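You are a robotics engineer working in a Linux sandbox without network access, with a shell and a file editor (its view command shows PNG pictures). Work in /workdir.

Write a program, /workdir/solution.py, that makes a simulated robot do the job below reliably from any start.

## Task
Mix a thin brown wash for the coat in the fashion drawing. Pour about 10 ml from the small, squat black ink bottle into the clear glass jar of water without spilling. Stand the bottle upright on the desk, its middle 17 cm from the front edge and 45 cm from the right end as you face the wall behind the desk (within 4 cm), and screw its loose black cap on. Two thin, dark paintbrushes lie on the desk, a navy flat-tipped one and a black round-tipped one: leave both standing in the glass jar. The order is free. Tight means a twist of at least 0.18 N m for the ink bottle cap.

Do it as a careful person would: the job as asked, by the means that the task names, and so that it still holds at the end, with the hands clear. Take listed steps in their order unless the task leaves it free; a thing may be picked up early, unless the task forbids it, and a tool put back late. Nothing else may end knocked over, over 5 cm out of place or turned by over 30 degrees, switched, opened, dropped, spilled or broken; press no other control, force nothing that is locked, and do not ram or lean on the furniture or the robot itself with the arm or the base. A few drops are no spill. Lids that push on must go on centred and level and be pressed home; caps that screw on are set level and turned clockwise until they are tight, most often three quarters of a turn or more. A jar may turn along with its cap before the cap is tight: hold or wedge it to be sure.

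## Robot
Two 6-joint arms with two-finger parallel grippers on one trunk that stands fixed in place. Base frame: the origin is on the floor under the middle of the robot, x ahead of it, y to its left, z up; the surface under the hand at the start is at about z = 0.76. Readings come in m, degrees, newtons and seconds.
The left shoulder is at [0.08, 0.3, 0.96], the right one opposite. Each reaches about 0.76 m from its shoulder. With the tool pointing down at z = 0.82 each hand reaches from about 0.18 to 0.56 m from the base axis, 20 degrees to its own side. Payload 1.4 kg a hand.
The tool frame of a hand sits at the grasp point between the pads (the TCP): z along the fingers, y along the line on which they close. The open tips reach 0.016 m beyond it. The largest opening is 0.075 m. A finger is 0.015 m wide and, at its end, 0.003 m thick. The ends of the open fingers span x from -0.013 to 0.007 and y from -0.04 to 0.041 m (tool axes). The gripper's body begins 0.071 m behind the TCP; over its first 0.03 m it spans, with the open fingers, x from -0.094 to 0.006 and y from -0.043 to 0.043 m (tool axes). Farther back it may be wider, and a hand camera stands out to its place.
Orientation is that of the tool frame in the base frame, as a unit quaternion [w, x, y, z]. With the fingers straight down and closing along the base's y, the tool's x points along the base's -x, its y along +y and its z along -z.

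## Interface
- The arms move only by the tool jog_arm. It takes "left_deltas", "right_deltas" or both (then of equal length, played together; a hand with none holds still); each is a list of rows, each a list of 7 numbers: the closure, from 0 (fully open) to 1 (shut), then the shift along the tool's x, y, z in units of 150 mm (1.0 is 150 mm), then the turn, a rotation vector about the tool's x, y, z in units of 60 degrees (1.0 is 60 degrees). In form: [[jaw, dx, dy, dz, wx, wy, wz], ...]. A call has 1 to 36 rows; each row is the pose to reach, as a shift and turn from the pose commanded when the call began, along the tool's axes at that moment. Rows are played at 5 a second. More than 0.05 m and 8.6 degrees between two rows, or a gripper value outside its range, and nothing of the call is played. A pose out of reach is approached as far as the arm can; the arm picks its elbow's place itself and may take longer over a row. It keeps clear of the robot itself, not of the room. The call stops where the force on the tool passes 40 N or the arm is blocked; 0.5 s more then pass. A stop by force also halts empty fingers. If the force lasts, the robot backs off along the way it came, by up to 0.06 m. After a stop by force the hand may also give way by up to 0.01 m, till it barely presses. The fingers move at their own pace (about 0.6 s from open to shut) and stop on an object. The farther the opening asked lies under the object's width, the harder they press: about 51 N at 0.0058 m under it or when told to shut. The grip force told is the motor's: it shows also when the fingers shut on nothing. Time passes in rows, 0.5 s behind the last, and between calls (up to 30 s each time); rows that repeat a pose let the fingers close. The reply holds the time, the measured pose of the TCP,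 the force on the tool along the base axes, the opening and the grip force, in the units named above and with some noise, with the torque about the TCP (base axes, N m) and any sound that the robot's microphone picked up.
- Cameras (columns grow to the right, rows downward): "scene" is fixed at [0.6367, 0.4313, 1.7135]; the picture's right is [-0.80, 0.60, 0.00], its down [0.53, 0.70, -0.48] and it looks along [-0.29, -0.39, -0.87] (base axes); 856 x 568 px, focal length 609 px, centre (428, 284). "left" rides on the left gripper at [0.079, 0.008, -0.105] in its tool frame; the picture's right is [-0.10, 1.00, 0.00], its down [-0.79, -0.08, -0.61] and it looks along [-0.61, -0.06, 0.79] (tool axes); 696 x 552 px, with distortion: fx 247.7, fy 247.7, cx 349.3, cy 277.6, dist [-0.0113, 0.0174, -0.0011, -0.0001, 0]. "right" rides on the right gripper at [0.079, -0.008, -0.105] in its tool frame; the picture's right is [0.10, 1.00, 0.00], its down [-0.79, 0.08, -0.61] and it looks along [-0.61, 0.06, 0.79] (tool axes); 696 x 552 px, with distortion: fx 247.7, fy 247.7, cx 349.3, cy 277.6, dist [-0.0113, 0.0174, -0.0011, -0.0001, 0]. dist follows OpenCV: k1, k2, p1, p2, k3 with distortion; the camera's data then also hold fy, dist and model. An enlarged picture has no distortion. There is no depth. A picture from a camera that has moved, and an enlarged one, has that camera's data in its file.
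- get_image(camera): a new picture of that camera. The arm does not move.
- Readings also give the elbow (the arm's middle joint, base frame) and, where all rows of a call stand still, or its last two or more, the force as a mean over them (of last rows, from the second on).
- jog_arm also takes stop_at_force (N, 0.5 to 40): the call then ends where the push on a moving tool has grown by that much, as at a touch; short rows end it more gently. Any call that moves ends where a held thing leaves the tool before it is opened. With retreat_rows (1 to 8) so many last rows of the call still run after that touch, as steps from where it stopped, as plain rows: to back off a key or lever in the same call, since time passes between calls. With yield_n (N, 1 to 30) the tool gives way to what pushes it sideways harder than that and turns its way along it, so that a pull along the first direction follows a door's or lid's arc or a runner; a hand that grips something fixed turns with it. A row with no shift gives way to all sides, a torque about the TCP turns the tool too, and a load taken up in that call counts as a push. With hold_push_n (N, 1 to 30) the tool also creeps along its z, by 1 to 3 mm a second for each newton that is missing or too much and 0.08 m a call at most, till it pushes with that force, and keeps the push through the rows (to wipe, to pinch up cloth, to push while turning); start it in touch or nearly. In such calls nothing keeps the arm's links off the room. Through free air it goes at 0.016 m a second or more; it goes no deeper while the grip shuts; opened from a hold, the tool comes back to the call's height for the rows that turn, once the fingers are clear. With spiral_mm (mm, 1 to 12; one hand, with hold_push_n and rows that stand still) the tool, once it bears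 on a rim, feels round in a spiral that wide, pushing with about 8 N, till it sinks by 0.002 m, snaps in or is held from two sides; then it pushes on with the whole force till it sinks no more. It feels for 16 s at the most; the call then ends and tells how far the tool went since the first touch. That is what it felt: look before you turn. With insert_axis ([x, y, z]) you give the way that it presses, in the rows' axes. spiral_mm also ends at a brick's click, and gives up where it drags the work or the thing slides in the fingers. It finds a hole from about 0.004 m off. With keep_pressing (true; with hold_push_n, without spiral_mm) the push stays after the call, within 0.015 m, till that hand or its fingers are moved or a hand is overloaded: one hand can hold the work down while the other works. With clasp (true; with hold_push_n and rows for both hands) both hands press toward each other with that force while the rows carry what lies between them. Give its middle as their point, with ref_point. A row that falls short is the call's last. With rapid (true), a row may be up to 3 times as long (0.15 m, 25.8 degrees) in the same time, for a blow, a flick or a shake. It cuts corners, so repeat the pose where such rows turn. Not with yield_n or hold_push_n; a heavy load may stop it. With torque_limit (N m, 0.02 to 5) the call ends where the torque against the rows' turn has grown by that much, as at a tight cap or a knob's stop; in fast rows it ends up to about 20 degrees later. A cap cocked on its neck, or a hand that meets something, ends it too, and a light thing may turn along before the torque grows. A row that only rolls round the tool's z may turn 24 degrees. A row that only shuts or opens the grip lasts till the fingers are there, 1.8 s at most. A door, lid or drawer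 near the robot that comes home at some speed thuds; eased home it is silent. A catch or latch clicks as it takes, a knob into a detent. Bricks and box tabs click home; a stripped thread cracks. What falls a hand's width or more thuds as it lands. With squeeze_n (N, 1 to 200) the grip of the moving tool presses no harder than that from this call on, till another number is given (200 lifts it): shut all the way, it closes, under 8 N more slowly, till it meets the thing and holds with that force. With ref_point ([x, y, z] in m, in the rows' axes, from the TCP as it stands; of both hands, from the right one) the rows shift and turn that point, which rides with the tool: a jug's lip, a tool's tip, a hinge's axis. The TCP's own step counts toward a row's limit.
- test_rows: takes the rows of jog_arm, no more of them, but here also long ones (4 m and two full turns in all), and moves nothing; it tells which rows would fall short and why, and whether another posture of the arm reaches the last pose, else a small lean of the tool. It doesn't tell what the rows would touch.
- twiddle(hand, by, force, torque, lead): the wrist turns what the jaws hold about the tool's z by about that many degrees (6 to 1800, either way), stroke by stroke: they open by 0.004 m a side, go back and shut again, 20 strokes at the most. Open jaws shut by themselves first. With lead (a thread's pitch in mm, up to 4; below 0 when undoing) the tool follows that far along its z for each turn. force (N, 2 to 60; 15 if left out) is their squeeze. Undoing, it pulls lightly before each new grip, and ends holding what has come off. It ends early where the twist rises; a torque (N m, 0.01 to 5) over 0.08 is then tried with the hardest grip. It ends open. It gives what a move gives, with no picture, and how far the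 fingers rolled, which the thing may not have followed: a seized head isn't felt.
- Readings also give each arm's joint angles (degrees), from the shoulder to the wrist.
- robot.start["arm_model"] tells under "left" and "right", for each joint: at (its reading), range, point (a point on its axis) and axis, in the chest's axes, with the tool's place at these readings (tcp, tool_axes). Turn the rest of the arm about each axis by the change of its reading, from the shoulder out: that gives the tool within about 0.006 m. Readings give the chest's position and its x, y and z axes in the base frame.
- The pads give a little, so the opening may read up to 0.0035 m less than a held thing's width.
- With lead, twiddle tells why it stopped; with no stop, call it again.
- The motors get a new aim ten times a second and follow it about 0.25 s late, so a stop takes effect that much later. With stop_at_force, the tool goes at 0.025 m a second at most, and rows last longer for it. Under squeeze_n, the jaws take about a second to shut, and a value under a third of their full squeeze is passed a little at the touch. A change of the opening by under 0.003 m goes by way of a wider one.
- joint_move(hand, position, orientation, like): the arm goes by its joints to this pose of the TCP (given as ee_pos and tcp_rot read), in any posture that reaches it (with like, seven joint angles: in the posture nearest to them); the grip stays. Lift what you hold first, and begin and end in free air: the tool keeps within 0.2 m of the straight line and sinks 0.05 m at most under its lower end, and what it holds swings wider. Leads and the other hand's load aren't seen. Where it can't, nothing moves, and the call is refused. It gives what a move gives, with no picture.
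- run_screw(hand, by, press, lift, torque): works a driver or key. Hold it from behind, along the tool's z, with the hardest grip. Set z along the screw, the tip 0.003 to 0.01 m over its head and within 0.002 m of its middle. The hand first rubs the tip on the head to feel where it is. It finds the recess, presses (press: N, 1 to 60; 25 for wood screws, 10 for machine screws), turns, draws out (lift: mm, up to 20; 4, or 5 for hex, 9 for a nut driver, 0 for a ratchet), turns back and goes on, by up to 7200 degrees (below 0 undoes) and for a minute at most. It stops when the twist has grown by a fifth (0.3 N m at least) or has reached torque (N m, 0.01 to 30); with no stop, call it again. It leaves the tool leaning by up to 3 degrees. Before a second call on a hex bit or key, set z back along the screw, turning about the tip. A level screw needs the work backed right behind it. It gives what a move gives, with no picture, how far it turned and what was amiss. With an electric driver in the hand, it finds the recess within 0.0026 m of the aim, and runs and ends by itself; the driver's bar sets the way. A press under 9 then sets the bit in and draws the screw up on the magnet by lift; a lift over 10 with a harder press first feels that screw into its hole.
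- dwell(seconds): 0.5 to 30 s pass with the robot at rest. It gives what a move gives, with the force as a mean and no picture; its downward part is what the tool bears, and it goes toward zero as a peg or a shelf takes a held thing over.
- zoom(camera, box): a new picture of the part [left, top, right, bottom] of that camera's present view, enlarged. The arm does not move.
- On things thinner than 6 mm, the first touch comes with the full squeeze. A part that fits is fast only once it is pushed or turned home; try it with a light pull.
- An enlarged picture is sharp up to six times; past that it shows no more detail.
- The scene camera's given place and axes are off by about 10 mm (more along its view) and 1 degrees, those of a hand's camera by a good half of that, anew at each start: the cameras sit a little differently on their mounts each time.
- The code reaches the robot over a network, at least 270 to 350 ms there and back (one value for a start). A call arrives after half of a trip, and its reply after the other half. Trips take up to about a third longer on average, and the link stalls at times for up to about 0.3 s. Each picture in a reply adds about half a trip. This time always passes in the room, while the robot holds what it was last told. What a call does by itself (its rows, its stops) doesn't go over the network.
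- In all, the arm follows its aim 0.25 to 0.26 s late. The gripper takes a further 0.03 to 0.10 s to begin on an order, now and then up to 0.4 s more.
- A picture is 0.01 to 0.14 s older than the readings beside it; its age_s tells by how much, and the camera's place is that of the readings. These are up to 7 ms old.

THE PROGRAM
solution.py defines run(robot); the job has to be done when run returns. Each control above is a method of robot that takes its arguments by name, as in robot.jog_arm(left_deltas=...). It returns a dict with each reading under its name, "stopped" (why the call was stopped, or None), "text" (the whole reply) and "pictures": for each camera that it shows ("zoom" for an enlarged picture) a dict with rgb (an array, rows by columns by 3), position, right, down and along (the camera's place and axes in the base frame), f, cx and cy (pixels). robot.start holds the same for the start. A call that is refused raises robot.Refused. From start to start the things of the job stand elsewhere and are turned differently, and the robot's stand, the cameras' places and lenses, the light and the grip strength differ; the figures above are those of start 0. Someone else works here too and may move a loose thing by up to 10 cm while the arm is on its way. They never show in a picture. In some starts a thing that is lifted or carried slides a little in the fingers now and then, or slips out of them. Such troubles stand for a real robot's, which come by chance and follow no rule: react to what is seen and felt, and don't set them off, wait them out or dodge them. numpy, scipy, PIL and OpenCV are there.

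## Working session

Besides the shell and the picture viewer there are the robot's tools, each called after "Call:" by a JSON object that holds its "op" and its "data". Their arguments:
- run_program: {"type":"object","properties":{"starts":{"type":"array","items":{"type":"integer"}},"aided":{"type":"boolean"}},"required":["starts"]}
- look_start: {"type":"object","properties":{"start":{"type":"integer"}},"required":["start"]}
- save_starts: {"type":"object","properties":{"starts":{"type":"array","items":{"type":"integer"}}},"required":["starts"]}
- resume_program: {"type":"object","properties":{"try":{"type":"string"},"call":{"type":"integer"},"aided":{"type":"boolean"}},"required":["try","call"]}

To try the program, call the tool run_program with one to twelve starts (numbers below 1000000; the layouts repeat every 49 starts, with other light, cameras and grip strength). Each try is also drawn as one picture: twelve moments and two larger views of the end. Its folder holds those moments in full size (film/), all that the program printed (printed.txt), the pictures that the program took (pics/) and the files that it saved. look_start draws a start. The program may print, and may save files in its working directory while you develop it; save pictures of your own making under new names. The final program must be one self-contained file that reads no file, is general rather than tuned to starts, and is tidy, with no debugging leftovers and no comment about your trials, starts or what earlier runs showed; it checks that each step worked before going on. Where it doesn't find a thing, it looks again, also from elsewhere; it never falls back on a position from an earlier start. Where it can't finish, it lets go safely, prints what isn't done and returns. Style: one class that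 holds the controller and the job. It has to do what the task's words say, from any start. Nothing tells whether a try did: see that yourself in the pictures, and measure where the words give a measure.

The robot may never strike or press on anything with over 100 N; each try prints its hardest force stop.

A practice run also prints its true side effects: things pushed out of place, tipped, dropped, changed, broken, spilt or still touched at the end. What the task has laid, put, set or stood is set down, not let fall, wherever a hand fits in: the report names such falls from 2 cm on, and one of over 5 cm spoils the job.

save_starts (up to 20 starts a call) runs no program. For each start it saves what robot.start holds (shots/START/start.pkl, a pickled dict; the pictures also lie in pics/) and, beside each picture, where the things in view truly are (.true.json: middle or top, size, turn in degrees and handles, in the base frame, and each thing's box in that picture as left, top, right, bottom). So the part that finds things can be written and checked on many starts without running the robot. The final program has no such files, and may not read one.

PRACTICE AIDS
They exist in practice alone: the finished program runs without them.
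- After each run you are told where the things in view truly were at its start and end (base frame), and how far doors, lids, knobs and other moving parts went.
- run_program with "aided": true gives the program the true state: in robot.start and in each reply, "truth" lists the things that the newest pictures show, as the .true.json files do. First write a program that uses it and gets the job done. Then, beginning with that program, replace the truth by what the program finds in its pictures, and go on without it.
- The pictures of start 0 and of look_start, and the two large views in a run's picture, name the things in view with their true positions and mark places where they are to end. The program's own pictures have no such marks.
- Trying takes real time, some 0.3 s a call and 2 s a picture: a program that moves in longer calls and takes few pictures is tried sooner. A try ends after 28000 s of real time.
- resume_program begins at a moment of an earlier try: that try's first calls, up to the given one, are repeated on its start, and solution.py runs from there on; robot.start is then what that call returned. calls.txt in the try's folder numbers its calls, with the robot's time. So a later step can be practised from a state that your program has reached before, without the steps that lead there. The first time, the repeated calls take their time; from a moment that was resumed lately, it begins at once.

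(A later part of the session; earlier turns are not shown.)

```bash
cd /workdir && cat src/20_geom.py src/50_control.py
```

```text
# ---------------------------------------------------------------- geometry

def unit(v):
    v = np.asarray(v, float)
    return v / np.linalg.norm(v, axis=-1, keepdims=True)


def rot(axis, angle):
    """Rotation matrices about one axis, for any array of angles."""
    k = np.cross(np.eye(3), unit(axis))
    a = np.radians(np.asarray(angle, float))[..., None, None]
    return np.eye(3) + np.sin(a) * k + (1 - np.cos(a)) * (k @ k)


def turn_of(R):
    return np.degrees(Rotation.from_matrix(R).as_rotvec())


def turned(vector):
    return Rotation.from_rotvec(np.radians(vector)).as_matrix()


def pose(R=np.eye(3), p=np.zeros(3)):
    R, p = np.asarray(R, float), np.asarray(p, float)
    T = np.zeros(np.broadcast_shapes(R.shape[:-2], p.shape[:-1]) + (4, 4))
    T[..., :3, :3], T[..., :3, 3], T[..., 3, 3] = R, p, 1
    return T


def inv(T):
    Rt = np.swapaxes(T[..., :3, :3], -1, -2)
    return pose(Rt, -(Rt @ T[..., :3, 3:])[..., 0])


def apply(T, points):
    """Carries a point, or rows of points, by one pose or by many."""
    points = np.asarray(points, float)
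    if points.ndim == 1:
        return T[..., :3, :3] @ points + T[..., :3, 3]
    return points @ np.swapaxes(T[..., :3, :3], -1, -2) + T[..., None, :3, 3]


def shifted(T, step):
    return pose(p=step) @ T


def pivot(R, point):
    return pose(p=point) @ pose(R) @ pose(p=-np.asarray(point, float))


def between(A, B, n):
    """n + 1 poses from A to B, on a straight line."""
    t = np.linspace(0, 1, n + 1)[:, None]
    return pose(turned(t * turn_of(B[:3, :3] @ A[:3, :3].T)) @ A[:3, :3], A[:3, 3] + t * (B[:3, 3] - A[:3, 3]))


def leaning(heading, lean):
    """Tool axes with the fingers down, closing level, and leaning toward a heading, the camera behind them."""
    return rot(EZ, heading) @ rot(EY, 180 - np.asarray(lean, float))


def heading_of(v):
    return np.degrees(np.arctan2(v[..., 1], v[..., 0]))


def wrap(angle):
    return (angle + 180) % 360 - 180


def grid(*axes):
    return [a.ravel() for a in np.meshgrid(*axes, indexing='ij')]


def on_desk(xy, height=0.0):
    xy = np.asarray(xy, float)[..., :2]
    return np.concatenate([xy, np.full(xy.shape[:-1] + (1,), DESK + height)], -1)


# ---------------------------------------------------------------- the arms

def shoulder(hand):
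    return np.array([0.06, 0.3 * SIDE[hand], 0.96])


def chain(hand, q):
    """The frames of the six joints and of the TCP."""
    q = np.asarray(q, float)
    frames = [pose(rot(EZ, q[..., 0]), shoulder(hand))]
    for j, (offset, axis) in enumerate(LINKS):
        frames.append(frames[-1] @ pose(rot(axis, q[..., j + 1]), offset))
    return frames + [frames[-1] @ pose(p=TCP_OFFSET * EX)]


def forward(hand, q):
    return chain(hand, q)[-1]


def inverse(hand, T):
    """Joint angles, elbow up, for poses of the TCP; NaN where the arm is too short."""
    R = T[..., :3, :3]
    w = T[..., :3, 3] - TCP_OFFSET * R[..., 0] - LINKS[4][0][2] * R[..., 2] - shoulder(hand)
    q1 = heading_of(w)
    L = rot(EZ, -q1) @ R
    q5 = -np.degrees(np.arcsin(np.clip(L[..., 1, 2], -1, 1)))
    pitch = np.arctan2(L[..., 0, 2], L[..., 2, 2])
    q6 = heading_of((rot(EX, -q5) @ rot(EY, -np.degrees(pitch)) @ L)[..., 0])
    r = np.hypot(w[..., 0], w[..., 1]) - LINKS[0][0][0] - LINKS[3][0][2] * np.sin(pitch)
    h = w[..., 2] - LINKS[3][0][2] * np.cos(pitch)
    a, b = LINKS[1][0][2], np.linalg.norm(LINKS[2][0])
    c = (r * r + h * h - a * a - b * b) / (2 * a * b)
    bend = np.arccos(np.where(np.abs(c) <= 1, c, np.nan))
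    q2 = np.degrees(np.arctan2(r, h) - np.arctan2(b * np.sin(bend), a + b * c))
    q3 = np.degrees(bend + np.arctan2(-LINKS[2][0][0], LINKS[2][0][2]))
    return np.stack([q1, q2, q3, wrap(np.degrees(pitch) - q2 - q3), q5, q6], -1)


def joint_room(q):
    """Degrees left to the nearest joint end."""
    return np.nan_to_num(np.minimum(q - LIMITS[:, 0], LIMITS[:, 1] - q).min(-1), nan=-99)


def sag(hand, q):
    """The bending under the arm's own weight that the joint readings miss."""
    frames = chain(hand, q)
    torque = np.zeros(np.shape(q))
    for link, centre, mass in MASSES:
        point = apply(frames[link], centre)
        for j in range(1, link + 1):
            moment = np.cross(point - frames[j][..., :3, 3], -9.81 * mass * EZ)
            torque[..., j] += (moment * frames[j][..., :3, JOINT_AXES[j]]).sum(-1)
    return SAG * torque + PLAY * np.tanh(torque / 0.02)


def bending(hand, q):
    """How far each joint must be led for the TCP to press down with one newton."""
    frames = chain(hand, q)
    return np.stack([(np.cross(frames[-1][..., :3, 3] - frame[..., :3, 3], -EZ) * frame[..., :3, axis]).sum(-1)
                     for frame, axis in zip(frames, JOINT_AXES)], -1) / STIFFNESS


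def camera_mount(hand):
    along = unit([-0.6096, -0.0597 * SIDE[hand], 0.7905])
    right = np.array([-0.0975 * SIDE[hand], 0.9952, 0])
    right = unit(right - along * (along @ right))
    return pose(np.c_[right, np.cross(along, right), along], (0.0793, 0.0078 * SIDE[hand], -0.105))


def finger_points(opening):
    """Points all over the two wedge-shaped fingers, in the tool frame."""
    points = []
    for z in (0.016, 0.009, 0.0, -0.01, -0.024, -0.038, -0.054):
        back = np.interp(z, (-0.054, -0.038, 0.016), (-0.096, -0.058, -0.007))
        thick = np.interp(z, (-0.052, -0.01, 0.016), (0.027, 0.0065, 0.003))
        for x in np.linspace(back, 0.006, 2 + int((0.006 - back) / 0.016)):
            points += [(x, s * (opening / 2 + t), z) for s in (-1, 1) for t in (0, thick)]
    return np.array(points)


def hand_balls(hand, opening):
    """The hand as balls (x, y, z, radius) in the tool frame: fingers, body, motor and camera."""
    fingers = finger_points(opening)
    balls = [(x, y, -0.077, 0.013) for x in np.linspace(-0.088, -0.003, 5) for y in np.linspace(-0.034, 0.034, 4)]
    balls += [(x, s * (opening / 2 + 0.02), -0.063, 0.01) for x in np.linspace(-0.09, 0, 5) for s in (-1, 1)]
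    balls += [(-0.044, 0, z, 0.032) for z in (-0.11, -0.135, -0.16)] + [(-0.084, 0, -0.098, 0.018)]
    balls += [(x, 0.004 * SIDE[hand], -0.124, 0.009) for x in np.linspace(-0.005, 0.065, 6)]
    balls += [(0.0865, (0.008 + y) * SIDE[hand], -0.123, 0.0165) for y in (-0.005, 0.005)]
    return np.r_[np.c_[fingers, np.zeros(len(fingers))], balls]


ARM_BALLS = ((4, (-0.035, 0, 0), 0.04), (4, (-0.072, 0, 0), 0.04), (3, (0, 0, 0), 0.05), (3, (0, 0, 0.035), 0.045),
             (2, (-0.06, 0, 0.19), 0.04), (2, (-0.06, 0, 0.14), 0.04), (2, (-0.06, 0, 0.09), 0.042),
             (2, (-0.05, 0, 0.04), 0.05), (2, (0, 0, 0), 0.055))


def post_distance(points, centre, radius, top):
    """Distance to an upright cylinder that stands on the desk."""
    out = np.hypot(points[..., 0] - centre[0], points[..., 1] - centre[1]) - radius
    up = points[..., 2] - top
    return np.hypot(np.maximum(out, 0), np.maximum(up, 0)) + np.minimum(np.maximum(out, up), 0)


def box_distance(points, low, high):
    d = np.maximum(np.asarray(low) - points, points - np.asarray(high))
    return np.linalg.norm(np.maximum(d, 0), axis=-1) + np.minimum(d.max(-1), 0)


def cap_at(top, heading=0.0):
    """The frame of a cap with its opening down."""
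    return pose(leaning(heading, 0), top)


def placings(spots):
    """The motions that carry a thing from the origin to each spot, turned by each of the headings."""
    return pose(rot(EZ, HEADINGS), spots[:, None] * (1, 1, 0)).reshape(-1, 4, 4)


def pinches(point, R):
    """Tool poses with these axes that put the fingers' lowest corners on either side of a point."""
    corner = np.clip(-4 * R[..., 2, :1], -1, 1) * 0.006 * EX + TIP * EZ
    return pose(R, point - (R @ corner[..., None])[..., 0])


def between_pads(T):
    """A turned thing's pose in the tool frame, once the pads have centred it and set it across their line."""
    z = unit(T[:3, 2] * (1, 0, 1))
    return pose(np.c_[np.cross(EY, z), EY, z], T[:3, 3] * (1, 0, 1))


def tilt_of(T):
    """How far a frame's z is off the vertical, up or down."""
    return np.degrees(np.arccos(np.minimum(np.abs(T[..., 2, 2]), 1)))


def backed(T, back, up=0.0):
    """A tool pose drawn back along its fingers, and raised."""
    return shifted(T @ pose(p=-back * EZ), up * EZ)


def around(point, radius):
    return point + radius * np.r_[np.eye(3), -np.eye(3)]


def hover(T):
    """Where a hand waits before it closes in on the desk."""
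    return backed(T, 0.04, 0.02)


def lifted(T):
    """Where a hand is with a thing just off the desk."""
    return backed(T, 0.016, 0.016)


def aside(T):
    """Where a leaning hand waits to slide in level with the desk."""
    return shifted(T, 0.012 * EZ - 0.075 * unit(T[..., :3, 2] * (1, 1, 0)))


class InkWash:
    """The controller and the job."""

    def __init__(self, robot):
        self.robot = robot
        self.now = robot.start
        self.errors = {hand: ERROR_MEAN.copy() for hand in SIDE}
        self.aim = {hand: self.joints(hand) for hand in SIDE}
        self.press = {hand: 0.0 for hand in SIDE}
        self.command = dict(self.aim)                        # the aim and the lead for the press together
        self.adrift = {hand: True for hand in SIDE}          # whether the command is only guessed
        self.slack = {hand: 0.0 for hand in SIDE}
        self.jaw = {hand: OPEN for hand in SIDE}
        self.held = {hand: None for hand in SIDE}            # a thing's name and its pose in the tool frame
        self.random = np.random.default_rng(0)
        self.lenses = robot.start['pictures']
        self.scene = make_view(self.lenses['scene']).T
        self.plan = make_plan((0.1, -0.66), (0.88, 0.66), 0.001)
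        self.reference = None
        self.fixes = []                                      # hand pictures that were located on the desk
        self.tips = {}
        self.desk = None
        self.posts = {}                                      # upright obstacles: centre, radius, top
        self.floor = HIGH_FLOOR
        self.where = {}                                      # the poses of the things on the desk
        self.level = None                                    # the height of the water's surface
        self.gaps = None                                     # the distance to clutter, on the grid
        self.done = set()
        self.turned = 0                                      # how far the cap has been screwed on
        self.troubled = False

    # ------------------------------------------------------------ where the arms are

    def call(self, name, **arguments):
        reply = getattr(self.robot, name)(**arguments)
        if 'left_ee_pos' in reply:
            self.now = reply
        return reply

    def joints(self, hand):
        """The joint readings, sharpened with the finer reading of the TCP."""
        j, s = self.now[hand + '_joint angles'], SIDE[hand]
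        q = np.array([-s * j[0], j[1], j[3], j[4], -s * (j[5] - 90), -s * j[6]])
        p = forward(hand, q + np.r_[np.zeros((1, 6)), 0.01 * np.eye(6)])[:, :3, 3]
        J = (p[1:] - p[0]).T / 0.01
        return q + J.T @ np.linalg.solve(J @ J.T + 0.003 ** 2 * np.eye(3), self.now[hand + '_ee_pos'] - p[0])

    def opening(self, hand):
        return self.now[hand + '_opening']

    @staticmethod
    def foot(hand, errors):
        return pose(p=errors[15:] / 1000) @ pivot(turned(errors[12:15]), shoulder(hand))

    def true_chain(self, hand, q, errors=None, slack=None):
        errors = self.errors[hand] if errors is None else errors
        slack = self.slack[hand] if slack is None else slack
        q = q + errors[:6] + sag(hand, q) + np.multiply.outer(slack, np.eye(6)[0])
        foot = self.foot(hand, errors)
        return [foot @ frame for frame in chain(hand, q)]

    def tcp(self, hand):
        return self.true_chain(hand, self.joints(hand))[-1]

    def mount(self, hand, errors=None):
        errors = self.errors[hand] if errors is None else errors
        return camera_mount(hand) @ pose(turned(errors[6:9]), errors[9:12] / 1000)

    def camera(self, hand):
        return self.tcp(hand) @ self.mount(hand)

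    def solve(self, hand, T):
        """The joint readings at which the TCP truly is at T."""
        q = inverse(hand, inv(self.foot(hand, self.errors[hand])) @ T)
        return q - self.errors[hand][:6] - sag(hand, q) - self.slack[hand] * np.eye(6)[0]

    # ------------------------------------------------------------ free room

    def load(self, hand, loaded=True):
        """What a hand carries, as balls in the tool frame."""
        if not (loaded and self.held[hand]):
            return np.zeros((0, 4))
        balls = COVERS[self.held[hand].name]
        return np.c_[apply(self.held[hand].T, balls[:, :1] * EZ), balls[:, 1]]

    def balls(self, hand, q, opening=None, loaded=True):
        """Centres and radii of balls that cover an arm, its hand and its load."""
        frames = self.true_chain(hand, q)
        own = np.r_[self.load(hand, loaded), hand_balls(hand, self.opening(hand) if opening is None else opening)]
        arm = np.stack([apply(frames[link], centre) for link, centre, _ in ARM_BALLS], -2)
        return (np.concatenate([apply(frames[-1], own[:, :3]), arm], -2),
                np.r_[own[:, 3], [radius for _, _, radius in ARM_BALLS]])

    def room(self, hand, q, opening=None, ignore=(), loaded=True, other=None):
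        """The least distance from an arm to anything, for each set of joint angles. The 'other' arm and posts
        may be ignored by name, the 'desk' as far as fingers and load are concerned, and 'fingers' among themselves."""
        q = np.atleast_2d(q)
        result = np.full(len(q), -1.0)
        others, other_radii = self.balls(OTHER[hand], self.joints(OTHER[hand]) if other is None else other, None, loaded)
        for chunk in np.array_split(np.nonzero(joint_room(q) > 0)[0], 1 + len(q) // 400):
            if not len(chunk):
                continue
            p, radius = self.balls(hand, q[chunk], opening, loaded)
            d = np.minimum(box_distance(p, (-0.11, -0.41, 0.82), (0.125, 0.41, 0.9)) - 0.01,
                           post_distance(p, (0, 0), 0.04, 2.0))
            d = np.minimum(d, post_distance(p, (0, 0), 0.1, 0.9))
            elbow = chain(hand, q[chunk])[2][:, None, :3, 3] - shoulder(hand)
            own = p[:, :-len(ARM_BALLS)] - shoulder(hand)
            share = np.clip((own * elbow).sum(-1) / (elbow * elbow).sum(-1), -0.3, 1)[..., None]
            d[:, :-len(ARM_BALLS)] = np.minimum(d[:, :-len(ARM_BALLS)], np.linalg.norm(own - share * elbow, axis=-1) - 0.065)
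            high = ('desk' in ignore) * (len(self.load(hand, loaded)) + len(finger_points(0)))
            d[:, high:] = np.minimum(d[:, high:], p[:, high:, 2] - self.floor)
            if self.desk is not None:
                local = apply(inv(self.desk), p)
                for box in KEEP_OUT:
                    d = np.minimum(d, box_distance(local, *box))
            for name, post in self.posts.items():
                if name not in ignore:
                    d = np.minimum(d, post_distance(p, *post))
            d = (d - radius).min(-1)
            if 'other' not in ignore:
                sizes = radius[:, None] + other_radii
                sizes[sizes == 0] -= 'fingers' in ignore
                for k in np.nonzero(box_distance(p, others.min(0), others.max(0)).min(-1) < 0.13)[0]:
                    d[k] = min(d[k], (cdist(p[k], others) - sizes).min() - 0.005)
            result[chunk] = d
        return result

    @staticmethod
    def joint_line(a, b):
        return np.linspace(a, b, 2 + int(np.abs(b - a).max() / 1.5))

    def line(self, hand, A, B):
        steps = max(np.linalg.norm(B[:3, 3] - A[:3, 3]) / 0.005, np.linalg.norm(turn_of(B[:3, :3] @ A[:3, :3].T)) / 2)
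        return self.solve(hand, between(A, B, 1 + int(steps)))

    def level_line(self, hand, a, b):
        """A straight line between two sets of joint angles, turning about the vertical the way the joints would."""
        poses = self.true_chain(hand, self.joint_line(a, b))[-1]
        swing = wrap(np.diff(heading_of(poses[:, :3, 1]))).sum()
        middle = pose(rot(EZ, swing / 2) @ poses[0, :3, :3], poses[[0, -1], :3, 3].mean(0))
        return np.r_[self.line(hand, poses[0], middle), self.line(hand, middle, poses[-1])]

    def leeway(self, hand, path):
        """The least room along a path, apart from its ends, near which it may come as close as they are."""
        if joint_room(path).min() <= 0 or np.abs(np.diff(path, axis=0)).max() > 12:
            return -1.0
        room = self.room(hand, path)
        run = np.r_[0, np.cumsum(np.linalg.norm(np.diff(forward(hand, path)[:, :3, 3], axis=0), axis=1))]
        need = np.minimum(room[0] + 0.15 * run, room[-1] + 0.15 * (run[-1] - run)) - 0.002
        return room[room < need].min(initial=1.0)

    def route(self, hand, goal, level=False):
        """A free path to the goal's joint angles: low with a load, else above the jar's height if it can be.
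        A level one turns the load only about the vertical."""
        begin = self.joints(hand)
        A, B = self.true_chain(hand, begin)[-1], self.true_chain(hand, goal)[-1]

        def join(stops):
            return np.concatenate([self.level_line(hand, a, b) if level else self.joint_line(a, b)
                                   for a, b in zip(stops, stops[1:])])

        def raised(T, q, height, inward):
            to_foot = unit((shoulder(hand) - T[:3, 3]) * (1, 1, 0))
            for more in (0, 0.03, 0.06):
                up = self.solve(hand, shifted(T, max(height - T[2, 3], 0) * EZ + (inward + more) * to_foot))
                if joint_room(up) > 1:
                    return up
            return q

        def options():
            low = self.held[hand] or np.linalg.norm(B[:2, 3] - A[:2, 3]) < 0.08
            for height in DESK + np.array([0, 7, 10, 13, 17, 21, 25] if low else [17, 21, 25, 13, 9, 0]) / 100:
                for inward in (0, 0.04):
                    yield [raised(A, begin, height, inward), raised(B, goal, height, inward)]
            for _ in range(400):
                height, inward = DESK + self.random.uniform(0.03, 0.24, 2), self.random.uniform(0, 0.08, 2)
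                first, last = raised(A, begin, height[0], inward[0]), raised(B, goal, height[1], inward[1])
                if level:
                    halfway = self.true_chain(hand, (first + last) / 2)[-1]
                    R = rot(EZ, heading_of(halfway[:3, 1]) - heading_of(A[:3, 1])) @ A[:3, :3]
                    middle = self.solve(hand, pose(R, halfway[:3, 3] + self.random.normal(0, (0.08, 0.08, 0.03))))
                else:
                    middle = (first + last) / 2 + self.random.normal(0, (15, 15, 15, 25, 20, 30))
                if joint_room(middle) > 0:
                    yield [first, middle, last]

        margin, most, best = 0.012 if self.held[hand] else 0.025, 0.004, None
        for k, stops in enumerate(options()):
            path = join([begin, *stops, goal])
            leeway = self.leeway(hand, path)
            if leeway > most:
                most, best = leeway, path
            if best is not None and most >= margin * min(1, 30 / (k + 16)):
                break
        return best

    # ------------------------------------------------------------ moving

    def send(self, hand, aims, jaws=None, press=None, **options):
        """Plays joint angles as rows. The soft joints are led on by what a load, or pressing down, bends them."""
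        aims = np.array(aims)
        jaws = np.full(len(aims), self.jaw[hand]) if jaws is None else jaws
        forces = np.linspace(self.press[hand], self.press[hand] if press is None else press, len(aims) + 1)[1:]
        weight = WEIGHTS.get(self.held[hand].name, 0) if self.held[hand] else 0
        commands = aims + (forces[:, None] - weight) * bending(hand, aims)
        steps = inv(forward(hand, self.command[hand])) @ forward(hand, commands)
        rows = np.c_[1 - np.clip(jaws, 0, OPEN) / OPEN, steps[:, :3, 3] / 0.15, turn_of(steps[:, :3, :3]) / 60]
        before = self.joints(hand)
        reply = self.call('jog_arm', **{hand + '_deltas': rows.tolist()}, **options)
        self.jaw[hand], self.press[hand], self.aim[hand], self.command[hand] = jaws[-1], forces[-1], aims[-1], commands[-1]
        for step in np.diff(np.r_[before[0], aims[2:-4, 0], self.joints(hand)[0]]):
            self.slack[hand] = float(np.clip(self.slack[hand] - step, -SLACK, SLACK))
        self.adrift[hand] = bool(reply['stopped']) or np.abs(self.lead(hand)).max() > 4 + forces[-1] / 3
        if self.adrift[hand]:
            self.aim[hand] = self.joints(hand)
        return reply

    def lead(self, hand):
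        """How far the joints' aim is ahead of them."""
        return self.aim[hand] - self.joints(hand)

    def anchor(self, hand):
        """Makes the commanded pose known again, by commanding the present one outright."""
        q = self.joints(hand)
        T = forward(hand, q)
        x, y, z, w = Rotation.from_matrix(T[:3, :3]).as_quat()
        try:
            self.call('joint_move', hand=hand, position=T[:3, 3].tolist(), orientation=[w, x, y, z])
        except self.robot.Refused:
            pass
        self.aim[hand], self.command[hand], self.press[hand], self.adrift[hand] = q, q, 0.0, False

    def follow(self, hand, path, speed=1.0, **options):
        """Runs along a path of joint angles, easing in and out and leading each joint by its friction."""
        if self.adrift[hand]:
            self.anchor(hand)
        T = forward(hand, path)
        run = np.maximum(np.linalg.norm(np.diff(T[:, :3, 3], axis=0), axis=1) / 0.032,
                         np.linalg.norm(turn_of(T[1:, :3, :3] @ inv(T[:-1])[:, :3, :3]), axis=1) / 6.5)
        run = np.r_[0, np.cumsum(np.maximum(run, np.abs(np.diff(path, axis=0)).max(1) / 8) + 1e-6)] / speed
        count = int(np.ceil(run[-1])) + 2
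        pace = np.minimum(np.minimum(np.arange(1, count + 1), np.arange(count, 0, -1)) / 2.0, 1)
        marks = np.cumsum(pace) / pace.sum() * run[-1]
        stops = np.stack([np.interp(marks, run, path[:, j]) for j in range(6)], -1)
        lead, last, aims = self.lead(hand), path[0].copy(), []
        for q in stops:
            moved = np.abs(q - last) > 0.08
            way = np.sign(q - last)
            kept = np.clip(lead * way, 0.5 * FRICTION, 1.3 * FRICTION)
            lead = np.where(moved, way * np.where(lead * way > 0, kept, 0.75 * FRICTION), lead)
            last = np.where(moved, q, last)
            aims.append(np.clip(q + lead, LIMITS[:, 0] - 3, LIMITS[:, 1]))
        for part in np.array_split(np.array(aims), 1 + (len(aims) - 1) // 36):
            reply = self.send(hand, part, **options)
            if self.adrift[hand]:
                return reply['stopped'] or 'it fell short'
        return None

    def settle(self, hand, T, tolerance=0.0008, point=np.zeros(3)):
        """Creeps against the joints' friction till a point of the tool is where the pose T has it."""
        for _ in range(7):
            q = self.joints(hand)
            true = self.true_chain(hand, q + np.r_[np.zeros((1, 6)), 0.01 * np.eye(6)])[-1]
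            miss = apply(T, point) - apply(true[0], point)
            twist = turn_of(T[:3, :3] @ true[0, :3, :3].T)
            if np.linalg.norm(miss) < tolerance and np.linalg.norm(twist) < 1000 * tolerance:
                break
            J = np.c_[(apply(true[1:], point) - apply(true[0], point)) * 1000,
                      turn_of(true[1:, :3, :3] @ true[0, :3, :3].T) * 0.7].T / 0.01
            lead = self.lead(hand)
            cost = np.full(6, 0.3)
            for _ in range(3):
                step = np.linalg.solve(J.T @ J + np.diag(cost), J.T @ np.r_[miss * 1000, twist * 0.7])
                cost = np.where(step * lead < 0, np.maximum(cost, 2.5), cost)
            way = np.sign(step)
            lead = np.where(np.abs(step) > 0.04, way * np.maximum(lead * way + 0.03, 0.7 * FRICTION) + step, lead)
            lead = np.clip(lead, -1.5 - 2 * FRICTION, 1.5 + 2 * FRICTION)
            if self.send(hand, [np.clip(q + lead, LIMITS[:, 0] - 3, LIMITS[:, 1])])['stopped']:
                break
        return np.linalg.norm(apply(T, point) - apply(self.tcp(hand), point))

    def travel(self, hand, goal, level=False, speed=1.0):
        """Goes through free room to joint angles or to a pose."""
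        goal = self.solve(hand, goal) if np.ndim(goal) == 2 else goal
        path = self.route(hand, goal, level) if joint_room(goal) > 0 else None
        if path is None:
            raise RuntimeError(f'the {hand} hand finds no free way')
        stopped = self.follow(hand, path, speed)
        if stopped:
            raise RuntimeError(f'the {hand} hand was stopped: {stopped}')

    def slide(self, hand, T, speed=0.4, tolerance=None, point=np.zeros(3), **options):
        """Goes straight to a pose nearby; tells why it was stopped, if it was."""
        path = self.line(hand, self.tcp(hand), T)
        if np.isnan(path).any():
            goal = self.solve(hand, T)
            if np.isnan(goal).any():
                raise RuntimeError(f'the {hand} hand cannot reach that far')
            path = self.joint_line(self.joints(hand), goal)
        stopped = self.follow(hand, np.clip(path, LIMITS[:, 0] - 3, LIMITS[:, 1]), speed, **options)
        if tolerance and not stopped:
            self.settle(hand, T, tolerance, point)
        return stopped

    def grip(self, hand, opening, force=200, rows=3):
        """Opens or shuts the fingers where they are; gives the opening reached."""
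        self.send(hand, [self.aim[hand]] * rows, np.full(rows, opening), squeeze_n=force)
        return self.opening(hand)
```

```bash
cd /workdir && cat src/70_handle.py src/60_survey.py
```

```text
    # ------------------------------------------------------------ keeping track of the things

    def note(self, name, T):
        """Records where a thing stands or lies; None takes it off the desk."""
        self.where.pop(name, None)
        self.posts.pop(name, None)
        if T is not None:
            self.where[name] = T
            if name in POSTS:
                self.posts[name] = (T[:3, 3], *POSTS[name])

    def place(self, name):
        """Where a thing is; the desk is searched again if that is not known."""
        if name not in self.where:
            self.look_around()
        if name not in self.where:
            raise RuntimeError(f'the {name} is not to be seen')
        return self.where[name][:3, 3]

    def shape(self, name):
        if name in BRUSHES:
            return rod(*BRUSHES[name][1:3])
        return CAP if name == 'cap' else CAPPED if 'cap on' in self.done else BOTTLE

    def spot_jar(self, views, near=None):
        guesses = [] if near is None else [on_desk(near, self.level - DESK)]
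        water = find_jar(views, search_plan(self.desk, 0.002, near), self.level, guesses)
        if water is not None:
            self.level = water[2]
            self.note('jar', pose(p=on_desk(water)))
        return water is not None

    def take_stock(self, views):
        """Finds the things that the job still needs, and maps the clutter around them."""
        self.where.clear()
        self.spot_jar(views)
        hiding = [(self.place('jar'), JAR_RADIUS + 0.003, self.level + 0.003)] if 'jar' in self.where else []
        bottle = find_bottle(views, search_plan(self.desk, 0.002), self.shape('bottle'), hiding)
        if bottle is not None:
            self.note('bottle', pose(p=bottle))
            hiding.append(self.posts['bottle'])
        if 'cap on' not in self.done:
            self.note('cap', find_cap(views, search_plan(self.desk, 0.001), hiding))
        lying_about = [name for name in BRUSHES if f'{name} in the jar' not in self.done]
        for name, T in find_brushes(views, search_plan(self.desk, 0.001, depth=0.44), lying_about, hiding).items():
            self.note(name, T)
        bare, known = from_above(views, self.plan, 0.004, ('desk',), hiding)
        x, y, _ = np.moveaxis(apply(inv(self.desk), self.plan.points), -1, 0)
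        clutter = ndimage.binary_opening((bare < 0.5) & known)
        for centre, radius, _ in self.posts.values():
            clutter &= np.linalg.norm(self.plan.points - centre, axis=-1) > 1.2 * radius
        self.gaps = ndimage.distance_transform_edt(~clutter & (x > 0) & (y > 0)).astype(np.float32) * self.plan.step
        self.floor = LOW_FLOOR

    def look_around(self):
        """Searches the desk with all three cameras."""
        for hand in SIDE:
            self.park(hand)
        self.floor = HIGH_FLOOR
        views = self.scene_tiles()
        for hand in SIDE:
            views += self.tour(hand, 5)
            self.park(hand)
        self.take_stock(views)

    def observe(self, hand, point):
        """A picture of a point from above, taken by a free hand; as a list, empty if the hand cannot get there."""
        n = 3000
        R = leaning(self.random.uniform(-180, 180, n), self.random.uniform(-20, 50, n))
        sight = unit(np.c_[self.random.normal(0, 0.45, (n, 2)), -np.ones(n)])
        cameras = point - sight * self.random.uniform(0.2, 0.3, (n, 1))
        poses = pose(R, cameras - R @ self.mount(hand)[:3, 3])
        seen = apply(inv(poses @ self.mount(hand)), point)
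        centred = (np.abs(seen[:, 0]) < 0.7 * seen[:, 2]) & (np.abs(seen[:, 1] / seen[:, 2] + 0.45) < 0.25)
        centres, radii = self.balls(OTHER[hand], self.joints(OTHER[hand]), loaded=False)
        free = (np.linalg.norm(np.cross(centres - point, sight[centred, None]), axis=-1) - radii).min(1)
        score = self.ease(hand, poses[centred, None], least=0.03) + 2 * np.minimum(free / 0.06, 1)
        if not len(score) or score.max() < -9:
            return []
        self.travel(hand, poses[centred][np.argmax(score)])
        self.call('dwell', seconds=0.5)
        return [self.look(hand)]

    def confirm_jar(self, helper):
        """Looks whether the jar still stands where it did; tells how far it has been moved."""
        before = self.place('jar')
        rim = on_desk(before + WATER_RADIUS * rot(EZ, HEADINGS)[..., 0], self.level - DESK)
        view = self.zoom('scene', self.scene, around(rim.mean(0), 0.15), 140)
        views = [view] if view is not None and shown(view, rim).mean() > 0.7 else []
        if not (views and self.spot_jar(views, before)) or np.linalg.norm(self.place('jar') - before) > 0.004:
            views += self.observe(helper, rim.mean(0))
            self.park(helper)
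            if not (views and self.spot_jar(views, before)):
                raise RuntimeError('the jar is not where it was')
        return np.linalg.norm(self.place('jar') - before)

    def close_up(self, hand, name, T, spread, reach=0.006):
        """A thing's pose as a hand's camera shows it enlarged; None if it is not about there."""
        balls = COVERS[name]
        corners = np.concatenate([around(apply(T, along * EZ), radius + 0.015) for along, radius in balls])
        view = self.zoom(hand, self.camera(hand), corners, 116)
        if view is None:
            return None
        T, support = fit_shape([view], T, self.shape(name), spread, reach, least=0.25)
        return T if support > 0.35 else None

    def recheck(self, hand, name):
        """Measures a thing on the desk anew from close by."""
        before = self.where[name]
        T = self.close_up(hand, name, before, (3, 0, 0, 0, 4, 1) if name in BRUSHES else (0, 0, 0, 5, 5, 1.5))
        if T is None or np.linalg.norm((T - before)[:3, 3]) > 0.012:
            raise RuntimeError(f'the {name} is not where it was')
        self.note(name, T)

    # ------------------------------------------------------------ choosing poses

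    def ease(self, hand, poses, opening=None, ignore=(), least=0.002, **options):
        """How comfortably an arm takes every pose of each row, up to 2; far below zero where it cannot."""
        q = self.solve(hand, poses)
        joints = joint_room(q).min(1)
        room, good = np.full(len(q), -1.0), joints > 2
        if good.any():
            each = self.room(hand, q[good].reshape(-1, 6), opening, ignore, **options)
            room[good] = each.reshape(good.sum(), -1).min(1)
        return np.where(room > least, np.minimum(joints / 15, 1) + np.minimum(room / (least + 0.023), 1), -99)

    def gap(self, points, ignore=()):
        """The free room on the desk around points."""
        gap = sample(self.gaps, cells(self.plan, points))
        for name, (centre, radius, _) in self.posts.items():
            if name not in ignore:
                gap = np.minimum(gap, np.linalg.norm((points - centre)[..., :2], axis=-1) - radius)
        return gap

    def grasps(self, name, leans):
        """Tool poses for taking a thing off the desk, from all sides."""
        place, T = self.place(name), self.where[name]
        if name in BRUSHES:
            back, lean, along = grid((0, 180), leans, np.linspace(0.08, BRUSHES[name][2] - 0.014, 5))
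            return pinches(on_desk(apply(T, along[:, None] * EZ), 0.0003), leaning(heading_of(T[:3, 2]) + back, lean))
        R = leaning(*grid(np.arange(-180, 180, 5), leans))
        return pinches(on_desk(place, 0.003), R) if name == 'cap' else pose(R, on_desk(place, 0.018) - R @ PAD)

    def best_grasp(self, hand, name, poses):
        """The score of the best grasp, and that grasp; fingers that would come down on clutter count against it."""
        opening = WIDTHS[name] + CLEARANCE
        points = apply(poses, finger_points(opening))
        low = points[..., 2] < DESK + 0.011
        crowded = (low * np.clip(1 - self.gap(points, [name]) / 0.003, 0, 1)).sum(1) / np.maximum(low.sum(1), 1)
        score = self.ease(hand, np.stack([poses, hover(poses)], 1), opening, ('desk', 'other', name))
        score -= 4 * crowded * (name not in BRUSHES)
        return score.max(), poses[np.argmax(score)]

    def best_stand(self, hand, held, spots, bonus):
        """The score of the best way to put a thing down, and the tool's pose for it. The bonus rates each spot
        with the thing turned by each of the headings; other free spots are second best, the nearer the better."""
        others = self.free_spots(held.name)
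        bonus = np.concatenate([np.broadcast_to(b.reshape(len(b), -1), (len(b), len(HEADINGS))).ravel()
                                for b in (bonus - bonus.max(), -5 - 8 * cdist(others, spots).min(1))])
        poses = placings(np.r_[spots, others]) @ held.rest @ inv(held.T)
        gap = self.gap(apply(poses @ held.T, COVERS[held.name][:, :1] * EZ), [held.name]) - COVERS[held.name][:, 1]
        rough = np.where(gap.min(1) > 0.002, np.minimum(joint_room(self.solve(hand, poses)) / 15, 1) + bonus, -99)
        rough[joint_room(self.solve(hand, hover(poses))) < 2] = -99
        best = np.argsort(-rough)[:400]
        score = self.ease(hand, np.stack([poses[best], hover(poses[best])], 1), WIDTHS[held.name] + 0.02,
                          ('desk', 'other', held.name), loaded=False)
        score += np.where(rough[best] > -50, bonus[best] + np.minimum(gap[best].min(1) / 0.02, 1), -99)
        return score.max(), poses[best[np.argmax(score)]]

    def free_spots(self, name):
        """Spots on the desk with room for a thing, on a grid through the bottle's goal."""
        local = GOAL + np.stack(grid(np.arange(-5, 12), np.arange(-20, 40), [0]), -1) * 0.02
        spots = apply(self.desk, local)
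        reach = cdist(spots[:, :2], [shoulder(hand)[:2] for hand in SIDE]).min(1)
        return spots[(self.gap(spots, [name]) > 0.035) & (reach < 0.6)]

    def sweeps(self, hand, spots):
        """For a hand that turns a cap over each spot: the heading to begin at, and how far it can turn from there."""
        headings = heading_of(spots - shoulder(hand))[:, None] + np.arange(105, -106, -15)
        poses = pose(leaning(headings, 0 * headings), spots[:, None] + 0.058 * EZ).reshape(-1, 4, 4)
        free = self.ease(hand, np.stack([poses, shifted(poses, 0.09 * EZ)], 1), 0.045, ('bottle', 'cap', 'other'),
                         0.012, loaded=False).reshape(headings.shape) > 0
        runs = free.astype(int)
        for k in range(runs.shape[1] - 2, -1, -1):
            runs[:, k] *= 1 + runs[:, k + 1]
        return headings[np.arange(len(spots)), runs.argmax(1)], 15.0 * (runs.max(1) - 1)

    def working_spots(self, hand, name):
        """Spots where a hand can work on a thing from above, and how good they are."""
        spots = self.free_spots(name)
        reach = np.linalg.norm((spots - shoulder(hand))[:, :2], axis=1)
        spots, reach = spots[reach < 0.5], reach[reach < 0.5]
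        bonus = self.sweeps(hand, spots)[1] / 70 - 5 * np.abs(reach - 0.37) if len(spots) else reach
        for other in {'bottle', 'cap'} & set(self.where) - {name}:
            bonus += 10 * np.minimum(np.linalg.norm(spots - self.place(other), axis=1) - 0.16, 0)
        return spots[bonus > 1], bonus[bonus > 1]

    # ------------------------------------------------------------ taking and leaving

    @staticmethod
    def grasped(name, T, tool, rest=None):
        """The record of a thing in the hand: its pose in the tool frame, and how it would rest at the origin."""
        held = between_pads(inv(tool) @ T)
        if rest is None:
            x = unit(np.cross(tool[:3, 1], T[:3, 2]))
            rest = pose(np.c_[x, np.cross(T[:3, 2], x), T[:3, 2]], T[2, 3] * EZ)
        return SimpleNamespace(name=name, T=held, reached=WIDTHS[name], rest=rest)

    def shut(self, hand, name, width):
        """Shuts the fingers on a thing of a known width."""
        reached = self.grip(hand, 0, SQUEEZES[name], 7)
        if not max(width - 0.005, 0.0008) < reached < width + 0.003:
            self.grip(hand, min(width + 0.012, OPEN))
            raise RuntimeError(f'the {hand} hand has missed the {name}')

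    def hold(self, hand, name, T, rest=None):
        """Takes hold of a thing at T; rest is its pose on the desk, if it is not lying there now."""
        self.shut(hand, name, WIDTHS[name])
        self.held[hand] = self.grasped(name, T, self.tcp(hand), rest)
        self.held[hand].reached = self.opening(hand)

    def holding(self, hand):
        """Whether a hand still has what it took."""
        if self.held[hand] and self.opening(hand) < max(0.4 * self.held[hand].reached, self.held[hand].reached - 0.008):
            self.held[hand] = None
        return self.held[hand] is not None

    def check_hold(self, hand):
        name = self.held[hand].name
        if not self.holding(hand):
            raise RuntimeError(f'the {name} has slipped out of the {hand} hand')

    def measure_held(self, hand):
        """Sees how a thing sits between the fingers: it can slide along them and swivel about their line. The
        bottle's outline tells that only roughly, so small changes of it are passed over."""
        self.check_hold(hand)
        held = self.held[hand]
        T = self.close_up(hand, held.name, self.tcp(hand) @ held.T, (0.3, 3, 0, 4, 0.5, 4), 0.008)
        if T is None:
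            return False
        slid = inv(self.tcp(hand) @ held.T) @ T
        if held.name != 'bottle' or tilt_of(slid) > 3 or np.linalg.norm(slid[:3, 3]) > 0.0025:
            held.T = held.T @ slid
        return True

    def approach(self, hand, name, grasp, opening):
        """Brings a hand near a thing on the desk and looks again; gives the grasp as the thing then lies."""
        relative = inv(self.where[name]) @ grasp
        self.jaw[hand] = opening
        self.travel(hand, hover(grasp))
        self.settle(hand, hover(grasp), 0.002)
        self.look(hand)
        self.recheck(hand, name)
        return self.where[name] @ relative

    def close_in(self, hand, name, grasp, opening):
        """Brings the open fingers to either side of a thing on the desk."""
        relative = inv(self.where[name]) @ grasp
        self.shift(hand, shifted(self.approach(hand, name, grasp, opening), 0.004 * EZ), tolerance=0.0012)
        if name not in BRUSHES:
            self.recheck(hand, name)
        self.shift(hand, self.where[name] @ relative, 0.15, tolerance=0.0008, point=TIP * EZ)

    def pick(self, hand, name, grasp):
        self.park(OTHER[hand])
        self.confirm_jar(OTHER[hand])
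        self.close_in(hand, name, grasp, WIDTHS[name] + CLEARANCE)
        self.hold(hand, name, self.where[name])
        self.note(name, None)
        self.shift(hand, lifted(self.tcp(hand)), 0.3)
        self.check_hold(hand)

    def put(self, hand, spots, bonus):
        """Sets what a hand holds down on the best of the spots, or near them, and draws the hand back."""
        held = self.held[hand]
        self.measure_held(hand)
        score, T = self.best_stand(hand, held, spots, bonus)
        if score < -50:
            raise RuntimeError(f'the {hand} hand finds no place for the {held.name}')
        self.travel(hand, lifted(T), level=held.name == 'bottle', speed=0.7)
        before = held.T
        self.measure_held(hand)
        T = T @ before @ inv(held.T)
        self.shift(hand, shifted(T, 0.005 * EZ), 0.3, tolerance=0.0015)
        self.shift(hand, shifted(T, -0.001 * EZ), 0.1)
        self.bear_down(hand, 4)
        self.bear_down(hand, 0.5)
        self.check_hold(hand)
        rest = self.tcp(hand) @ held.T
        self.let_go(hand)
        self.note(held.name, shifted(pose(rot(EZ, heading_of(rest[:3, 1]) - heading_of(held.rest[:3, 1]))) @ held.rest,
                                     rest[:3, 3] * (1, 1, 0)))
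        self.shift(hand, hover(self.tcp(hand)))
        self.recheck(hand, held.name)

    def carry(self, name, spots, bonus):
        """Brings a thing to the best of the spots that a hand can take it to, or nearer to them."""
        if not len(spots):
            raise RuntimeError(f'there is no free place for the {name}')
        plans = [(-99, None, None)]
        for hand, lean in product(SIDE, (0, 15, 30, 42, 49, 54)):
            score, grasp = self.best_grasp(hand, name, self.grasps(name, [lean]))
            if score > -9:
                score += self.best_stand(hand, self.grasped(name, self.where[name], grasp), spots, bonus)[0]
                plans.append((score - lean / 100, hand, grasp))
        score, hand, grasp = max(plans, key=lambda plan: plan[0])
        if score < -50:
            raise RuntimeError(f'the {name} cannot be brought to its place')
        self.pick(hand, name, grasp)
        self.put(hand, spots, bonus)

    def bear_down(self, hand, force):
        """Changes the force with which a hand presses down; it eases off where it has got to."""
        aim = self.aim[hand] if force > self.press[hand] else self.joints(hand)
        self.send(hand, [aim] * (3 + int(abs(force - self.press[hand]) / 4)), press=force)

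    def let_go(self, hand):
        self.grip(hand, WIDTHS[self.held[hand].name] + 0.02, rows=4)
        self.held[hand] = None
        if self.press[hand]:
            self.bear_down(hand, 0)

    def shift(self, hand, T, speed=0.4, **options):
        stopped = self.slide(hand, T, speed, **options)
        if stopped:
            raise RuntimeError(f'the {hand} hand was stopped: {stopped}')

    # ------------------------------------------------------------ looking

    def mask_arms(self, view, hands=SIDE):
        """Marks the pixels that the arms may cover."""
        covered = np.zeros(view.clear.shape, np.uint8)
        for hand in hands:
            centres, radii = self.balls(hand, self.joints(hand))
            depths = (centres - view.T[:3, 3]) @ view.T[:3, 2]
            for uv, radius, depth in zip(project(view, centres), radii, depths):
                if depth > 0.02 and uv[0] > -9000:
                    size = int(view.f * (radius + 0.012) / depth * 1.15)
                    cv2.circle(covered, (int(uv[0]), int(uv[1])), size, 1, -1)
        view.clear &= covered == 0

    def mask_own_hand(self, view, hand):
        """Marks the pixels that the camera's own gripper covers."""
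        local = SimpleNamespace(**{**vars(view), 'T': self.mount(hand)})
        fingers = finger_points(self.opening(hand))
        body = np.stack(grid((-0.1, -0.04, 0.008), (-0.07, 0, 0.07), (-0.06, -0.09, -0.105)), -1)
        covered = np.zeros(view.clear.shape, np.uint8)
        for part in (fingers[fingers[:, 1] < 0], fingers[fingers[:, 1] > 0], body):
            uv = project(local, part) if len(part) else np.zeros((0, 2))
            if np.any(uv[:, 0] > -9000):
                cv2.fillConvexPoly(covered, cv2.convexHull(uv[uv[:, 0] > -9000].astype(np.int32)), 1)
        size = 2 * int(view.f / 90) + 1
        view.clear &= cv2.dilate(covered, np.ones((size, size), np.uint8)) == 0

    def zoom(self, camera, T, points, least):
        """An enlarged picture around points, at least so many pixels of the whole view wide."""
        whole = make_view(self.lenses[camera], T)
        uv = project(whole, np.atleast_2d(points))
        uv = uv[uv[:, 0] > -9000]
        size = np.array(whole.rgb.shape[1::-1])
        if not len(uv):
            return None
        low, high = np.clip(uv.min(0), 0, size), np.clip(uv.max(0), 0, size)
        if np.any(uv.max(0) < 8) or np.any(uv.min(0) > size - 8):
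            return None
        half = size / 2 * min(max(((high - low) / size).max(), least / size[0]), 1)
        middle = np.clip((low + high) / 2, half, size - half)
        box = [int(v) for v in np.r_[middle - half, middle + half]]
        view = make_view(self.call('zoom', camera=camera, box=box)['pictures']['zoom'], T)
        view.hand = camera if camera in SIDE else None
        self.mask_arms(view, [hand for hand in SIDE if hand != camera])
        if view.hand:
            self.mask_own_hand(view, camera)
        return view

    def look(self, hand, fix=True, rough=False):
        """A picture of a hand's camera. Where it shows enough of the desk, it adds to the arm's calibration."""
        picture = self.call('get_image', camera=hand)['pictures'][hand]
        view = make_view(picture, self.camera(hand))
        view.hand, view.q, view.slack = hand, self.joints(hand), self.slack[hand]
        self.mask_arms(view, [OTHER[hand]])
        self.mask_own_hand(view, hand)
        view.match = locate(view, self.plan, self.reference, rough) if fix else None
        if view.match is not None:
            self.fixes.append(view)
            if not rough:
                self.fit_arms()
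        return view

    def scene_tiles(self):
        """The desk within reach, as enlarged pictures of the scene camera."""
        tiles = []
        for x, y in zip(*grid((0.3, 0.66), (-0.42, 0.0, 0.42))):
            corners = on_desk(np.stack(grid((x - 0.19, x + 0.19), (y - 0.22, y + 0.22)), -1))
            tiles.append(self.zoom('scene', self.scene, corners, 140))
        return [tile for tile in tiles if tile is not None]

    def draw_reference(self, tiles):
        total, count = 0, 0
        for tile in tiles:
            tile.T = self.scene
            pattern, mask = grain(tile, self.plan)
            total, count = total + pattern, count + mask
        self.reference = (total / np.maximum(count, 1)).astype(np.float32)

    # ------------------------------------------------------------ calibration

    def arm_misfit(self, hand, errors, views, carry=lambda T: T):
        """How far an arm with these errors is from explaining its pictures, in standard deviations."""
        misfit = [(errors - ERROR_MEAN) / ERROR_SPREAD]
        mount = self.mount(hand, errors)
        if views:
            q, slack = np.array([v.q for v in views]), np.array([v.slack for v in views])
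            model = self.true_chain(hand, q, errors, slack)[-1] @ mount
            seen = carry(np.array([v.T for v in views]))
            off = np.c_[turn_of(seen[:, :3, :3] @ inv(model)[:, :3, :3]), (seen - model)[:, :3, 3] * 1000]
            misfit.append((off / np.hypot([v.match.spread for v in views], (0.08,) * 3 + (0.35,) * 3)).ravel())
        if hand in self.tips:
            tips = apply(inv(mount), FINGER_TIPS)
            misfit.append((tips / tips[:, 2:] - self.tips[hand])[:, :2].ravel() / 0.003)
        return np.concatenate(misfit)

    def fit_arms(self):
        for hand in SIDE:
            views = [view for view in self.fixes if view.hand == hand]
            self.errors[hand] = least_squares(lambda errors: self.arm_misfit(hand, errors, views), self.errors[hand],
                                              loss='soft_l1', f_scale=2, x_scale=ERROR_SPREAD, max_nfev=8).x

    def calibrate(self):
        """Finds the scene camera's true pose and the errors of both arms from the located pictures."""
        seen = [(view.match.points - self.scene[:3, 3]) @ self.scene[:3, :3] for view in self.fixes]

        def refit(tilt):
            scene = nudged(self.scene, np.r_[tilt, 0, 0, 0, 0])
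            return scene, [fit_camera(v.T, v.match.directions, hit(scene, s)) for v, s in zip(self.fixes, seen)]

        tilt = least_squares(lambda t: np.concatenate([fit[1] for fit in refit(t - 1)[1]] + [(t - 1) * 0.3]),
                             np.ones(2), loss='soft_l1', f_scale=0.4, diff_step=0.02, max_nfev=8).x - 1
        self.scene, fits = refit(tilt)
        for view, fit in zip(self.fixes, fits):
            view.T = fit[0]
        centre = on_desk(self.scene[:3, 3])

        def carried(x, T):
            R = rot(EZ, x[2])
            return pose(R @ T[..., :3, :3],
                        centre + (1 + x[3] / 1000) * (T[..., :3, 3] - centre) @ R.T + np.r_[x[:2], 0] / 1000)

        def misfit(x):
            return np.concatenate([x[:4] / (12, 12, 1.2, 20)] + [
                self.arm_misfit(hand, errors, [v for v in self.fixes if v.hand == hand], lambda T: carried(x, T))
                for hand, errors in zip(SIDE, np.split(x[4:], 2))])

        x = least_squares(misfit, np.r_[np.zeros(4), ERROR_MEAN, ERROR_MEAN], max_nfev=15).x
        x = least_squares(misfit, x, loss='soft_l1', f_scale=2, max_nfev=15).x
        self.errors = dict(zip(SIDE, np.split(x[4:], 2)))
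        self.scene = carried(x, self.scene)
        for view in self.fixes:
            view.T = carried(x, view.T)

    def park(self, hand):
        """Draws an arm back to its own side, out of the cameras' way."""
        parked = np.array([SIDE[hand] * 58, -5, 112, 38, 0, 0.0])
        if np.abs(self.joints(hand) - parked).max() > 3:
            self.jaw[hand] = self.jaw[hand] if self.held[hand] else OPEN
            self.travel(hand, parked)

    def survey_postures(self, hand, count):
        """Varied postures from which a hand's camera sees much of the desk's grain."""
        n = 2500
        place = np.c_[self.random.uniform((0.22, -0.6), (0.68, 0.6), (n, 2)), self.random.uniform(0.92, 1.0, n)]
        heading = heading_of(place - shoulder(hand)) + self.random.uniform(-90, 90, n)
        R = leaning(heading, self.random.uniform(0, 60, n)) @ rot(EZ, self.random.uniform(-180, 180, n))
        q = self.solve(hand, pose(R, place))
        q = q[(joint_room(q) > 6) & (q[:, 2] > 48) & (q[:, 2] < 140) & (q[:, 1] > -30)]
        q = q[self.room(hand, q) > 0.03]
        known = ndimage.uniform_filter((self.reference != 0).astype(np.float32), 31)
        through = np.c_[np.stack(grid(np.linspace(-1.1, 1.1, 9), np.linspace(-1.0, -0.15, 5)), -1), np.ones(45)]
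        share = []
        for T in self.true_chain(hand, q)[-1] @ self.mount(hand):
            points = hit(T, through)
            near = ((through @ T[:3, :3].T)[:, 2] < 0) & (np.linalg.norm(points - T[:3, 3], axis=1) < 0.5)
            share.append(np.mean(near * sample(known, cells(self.plan, points))))
        share = np.array(share)
        if not len(q):
            return []
        q = q[share >= min(0.45, np.sort(share)[::-1][:40][-1])]
        scale = np.array([18, 18, 25, 25, 18, 55])
        chosen = [np.argmin(np.linalg.norm((q - np.median(q, 0)) / scale, axis=1))]
        while len(chosen) < min(count, len(q)):
            chosen.append(np.argmax(cdist(q / scale, q[chosen] / scale).min(1)))
        left, order = list(q[chosen]), [self.joints(hand)]
        while left:
            order.append(left.pop(int(np.argmin([np.abs(p - order[-1]).max() for p in left]))))
        return order[1:]

    def tour(self, hand, count, rough=False):
        """Pictures of a hand's camera from all over the desk."""
        views = []
        for q in self.survey_postures(hand, count):
            path = self.route(hand, q)
            if path is not None and not self.follow(hand, path):
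                self.call('dwell', seconds=0.5)
                views.append(self.look(hand, rough=rough))
        return views

    def survey(self):
        """Finds the desk, calibrates the cameras and the arms, and gives the pictures taken."""
        first = make_view(self.lenses['scene'])
        self.desk = find_desk([first])[0]
        for hand in SIDE:
            self.anchor(hand)
            self.slide(hand, shifted(self.tcp(hand), 0.035 * EZ), speed=0.6)
            self.park(hand)
        whole = make_view(self.call('get_image', camera='scene')['pictures']['scene'], self.scene)
        self.desk = find_desk([first, whole])[0]
        tiles = self.scene_tiles()
        self.draw_reference(tiles)
        views = []
        for hand in SIDE:
            for count in (7, 6):
                views += self.tour(hand, count, rough=True)
                if sum(view.hand == hand for view in self.fixes) >= 5:
                    break
            else:
                raise RuntimeError(f'the {hand} camera does not recognise the desk')
            self.tips[hand] = finger_tips([view for view in self.fixes if view.hand == hand], hand)
            self.park(hand)
        self.calibrate()
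        self.draw_reference(tiles)
        whole.T = self.scene
        views = tiles + [view for view in views if view.match is not None]
        self.desk, complete = find_desk([whole] + views)
        for hand in ('right', 'left'):
            if not complete:
                self.desk, complete = find_desk([whole] + views + self.tour(hand, 8))
                self.park(hand)
        return views
```

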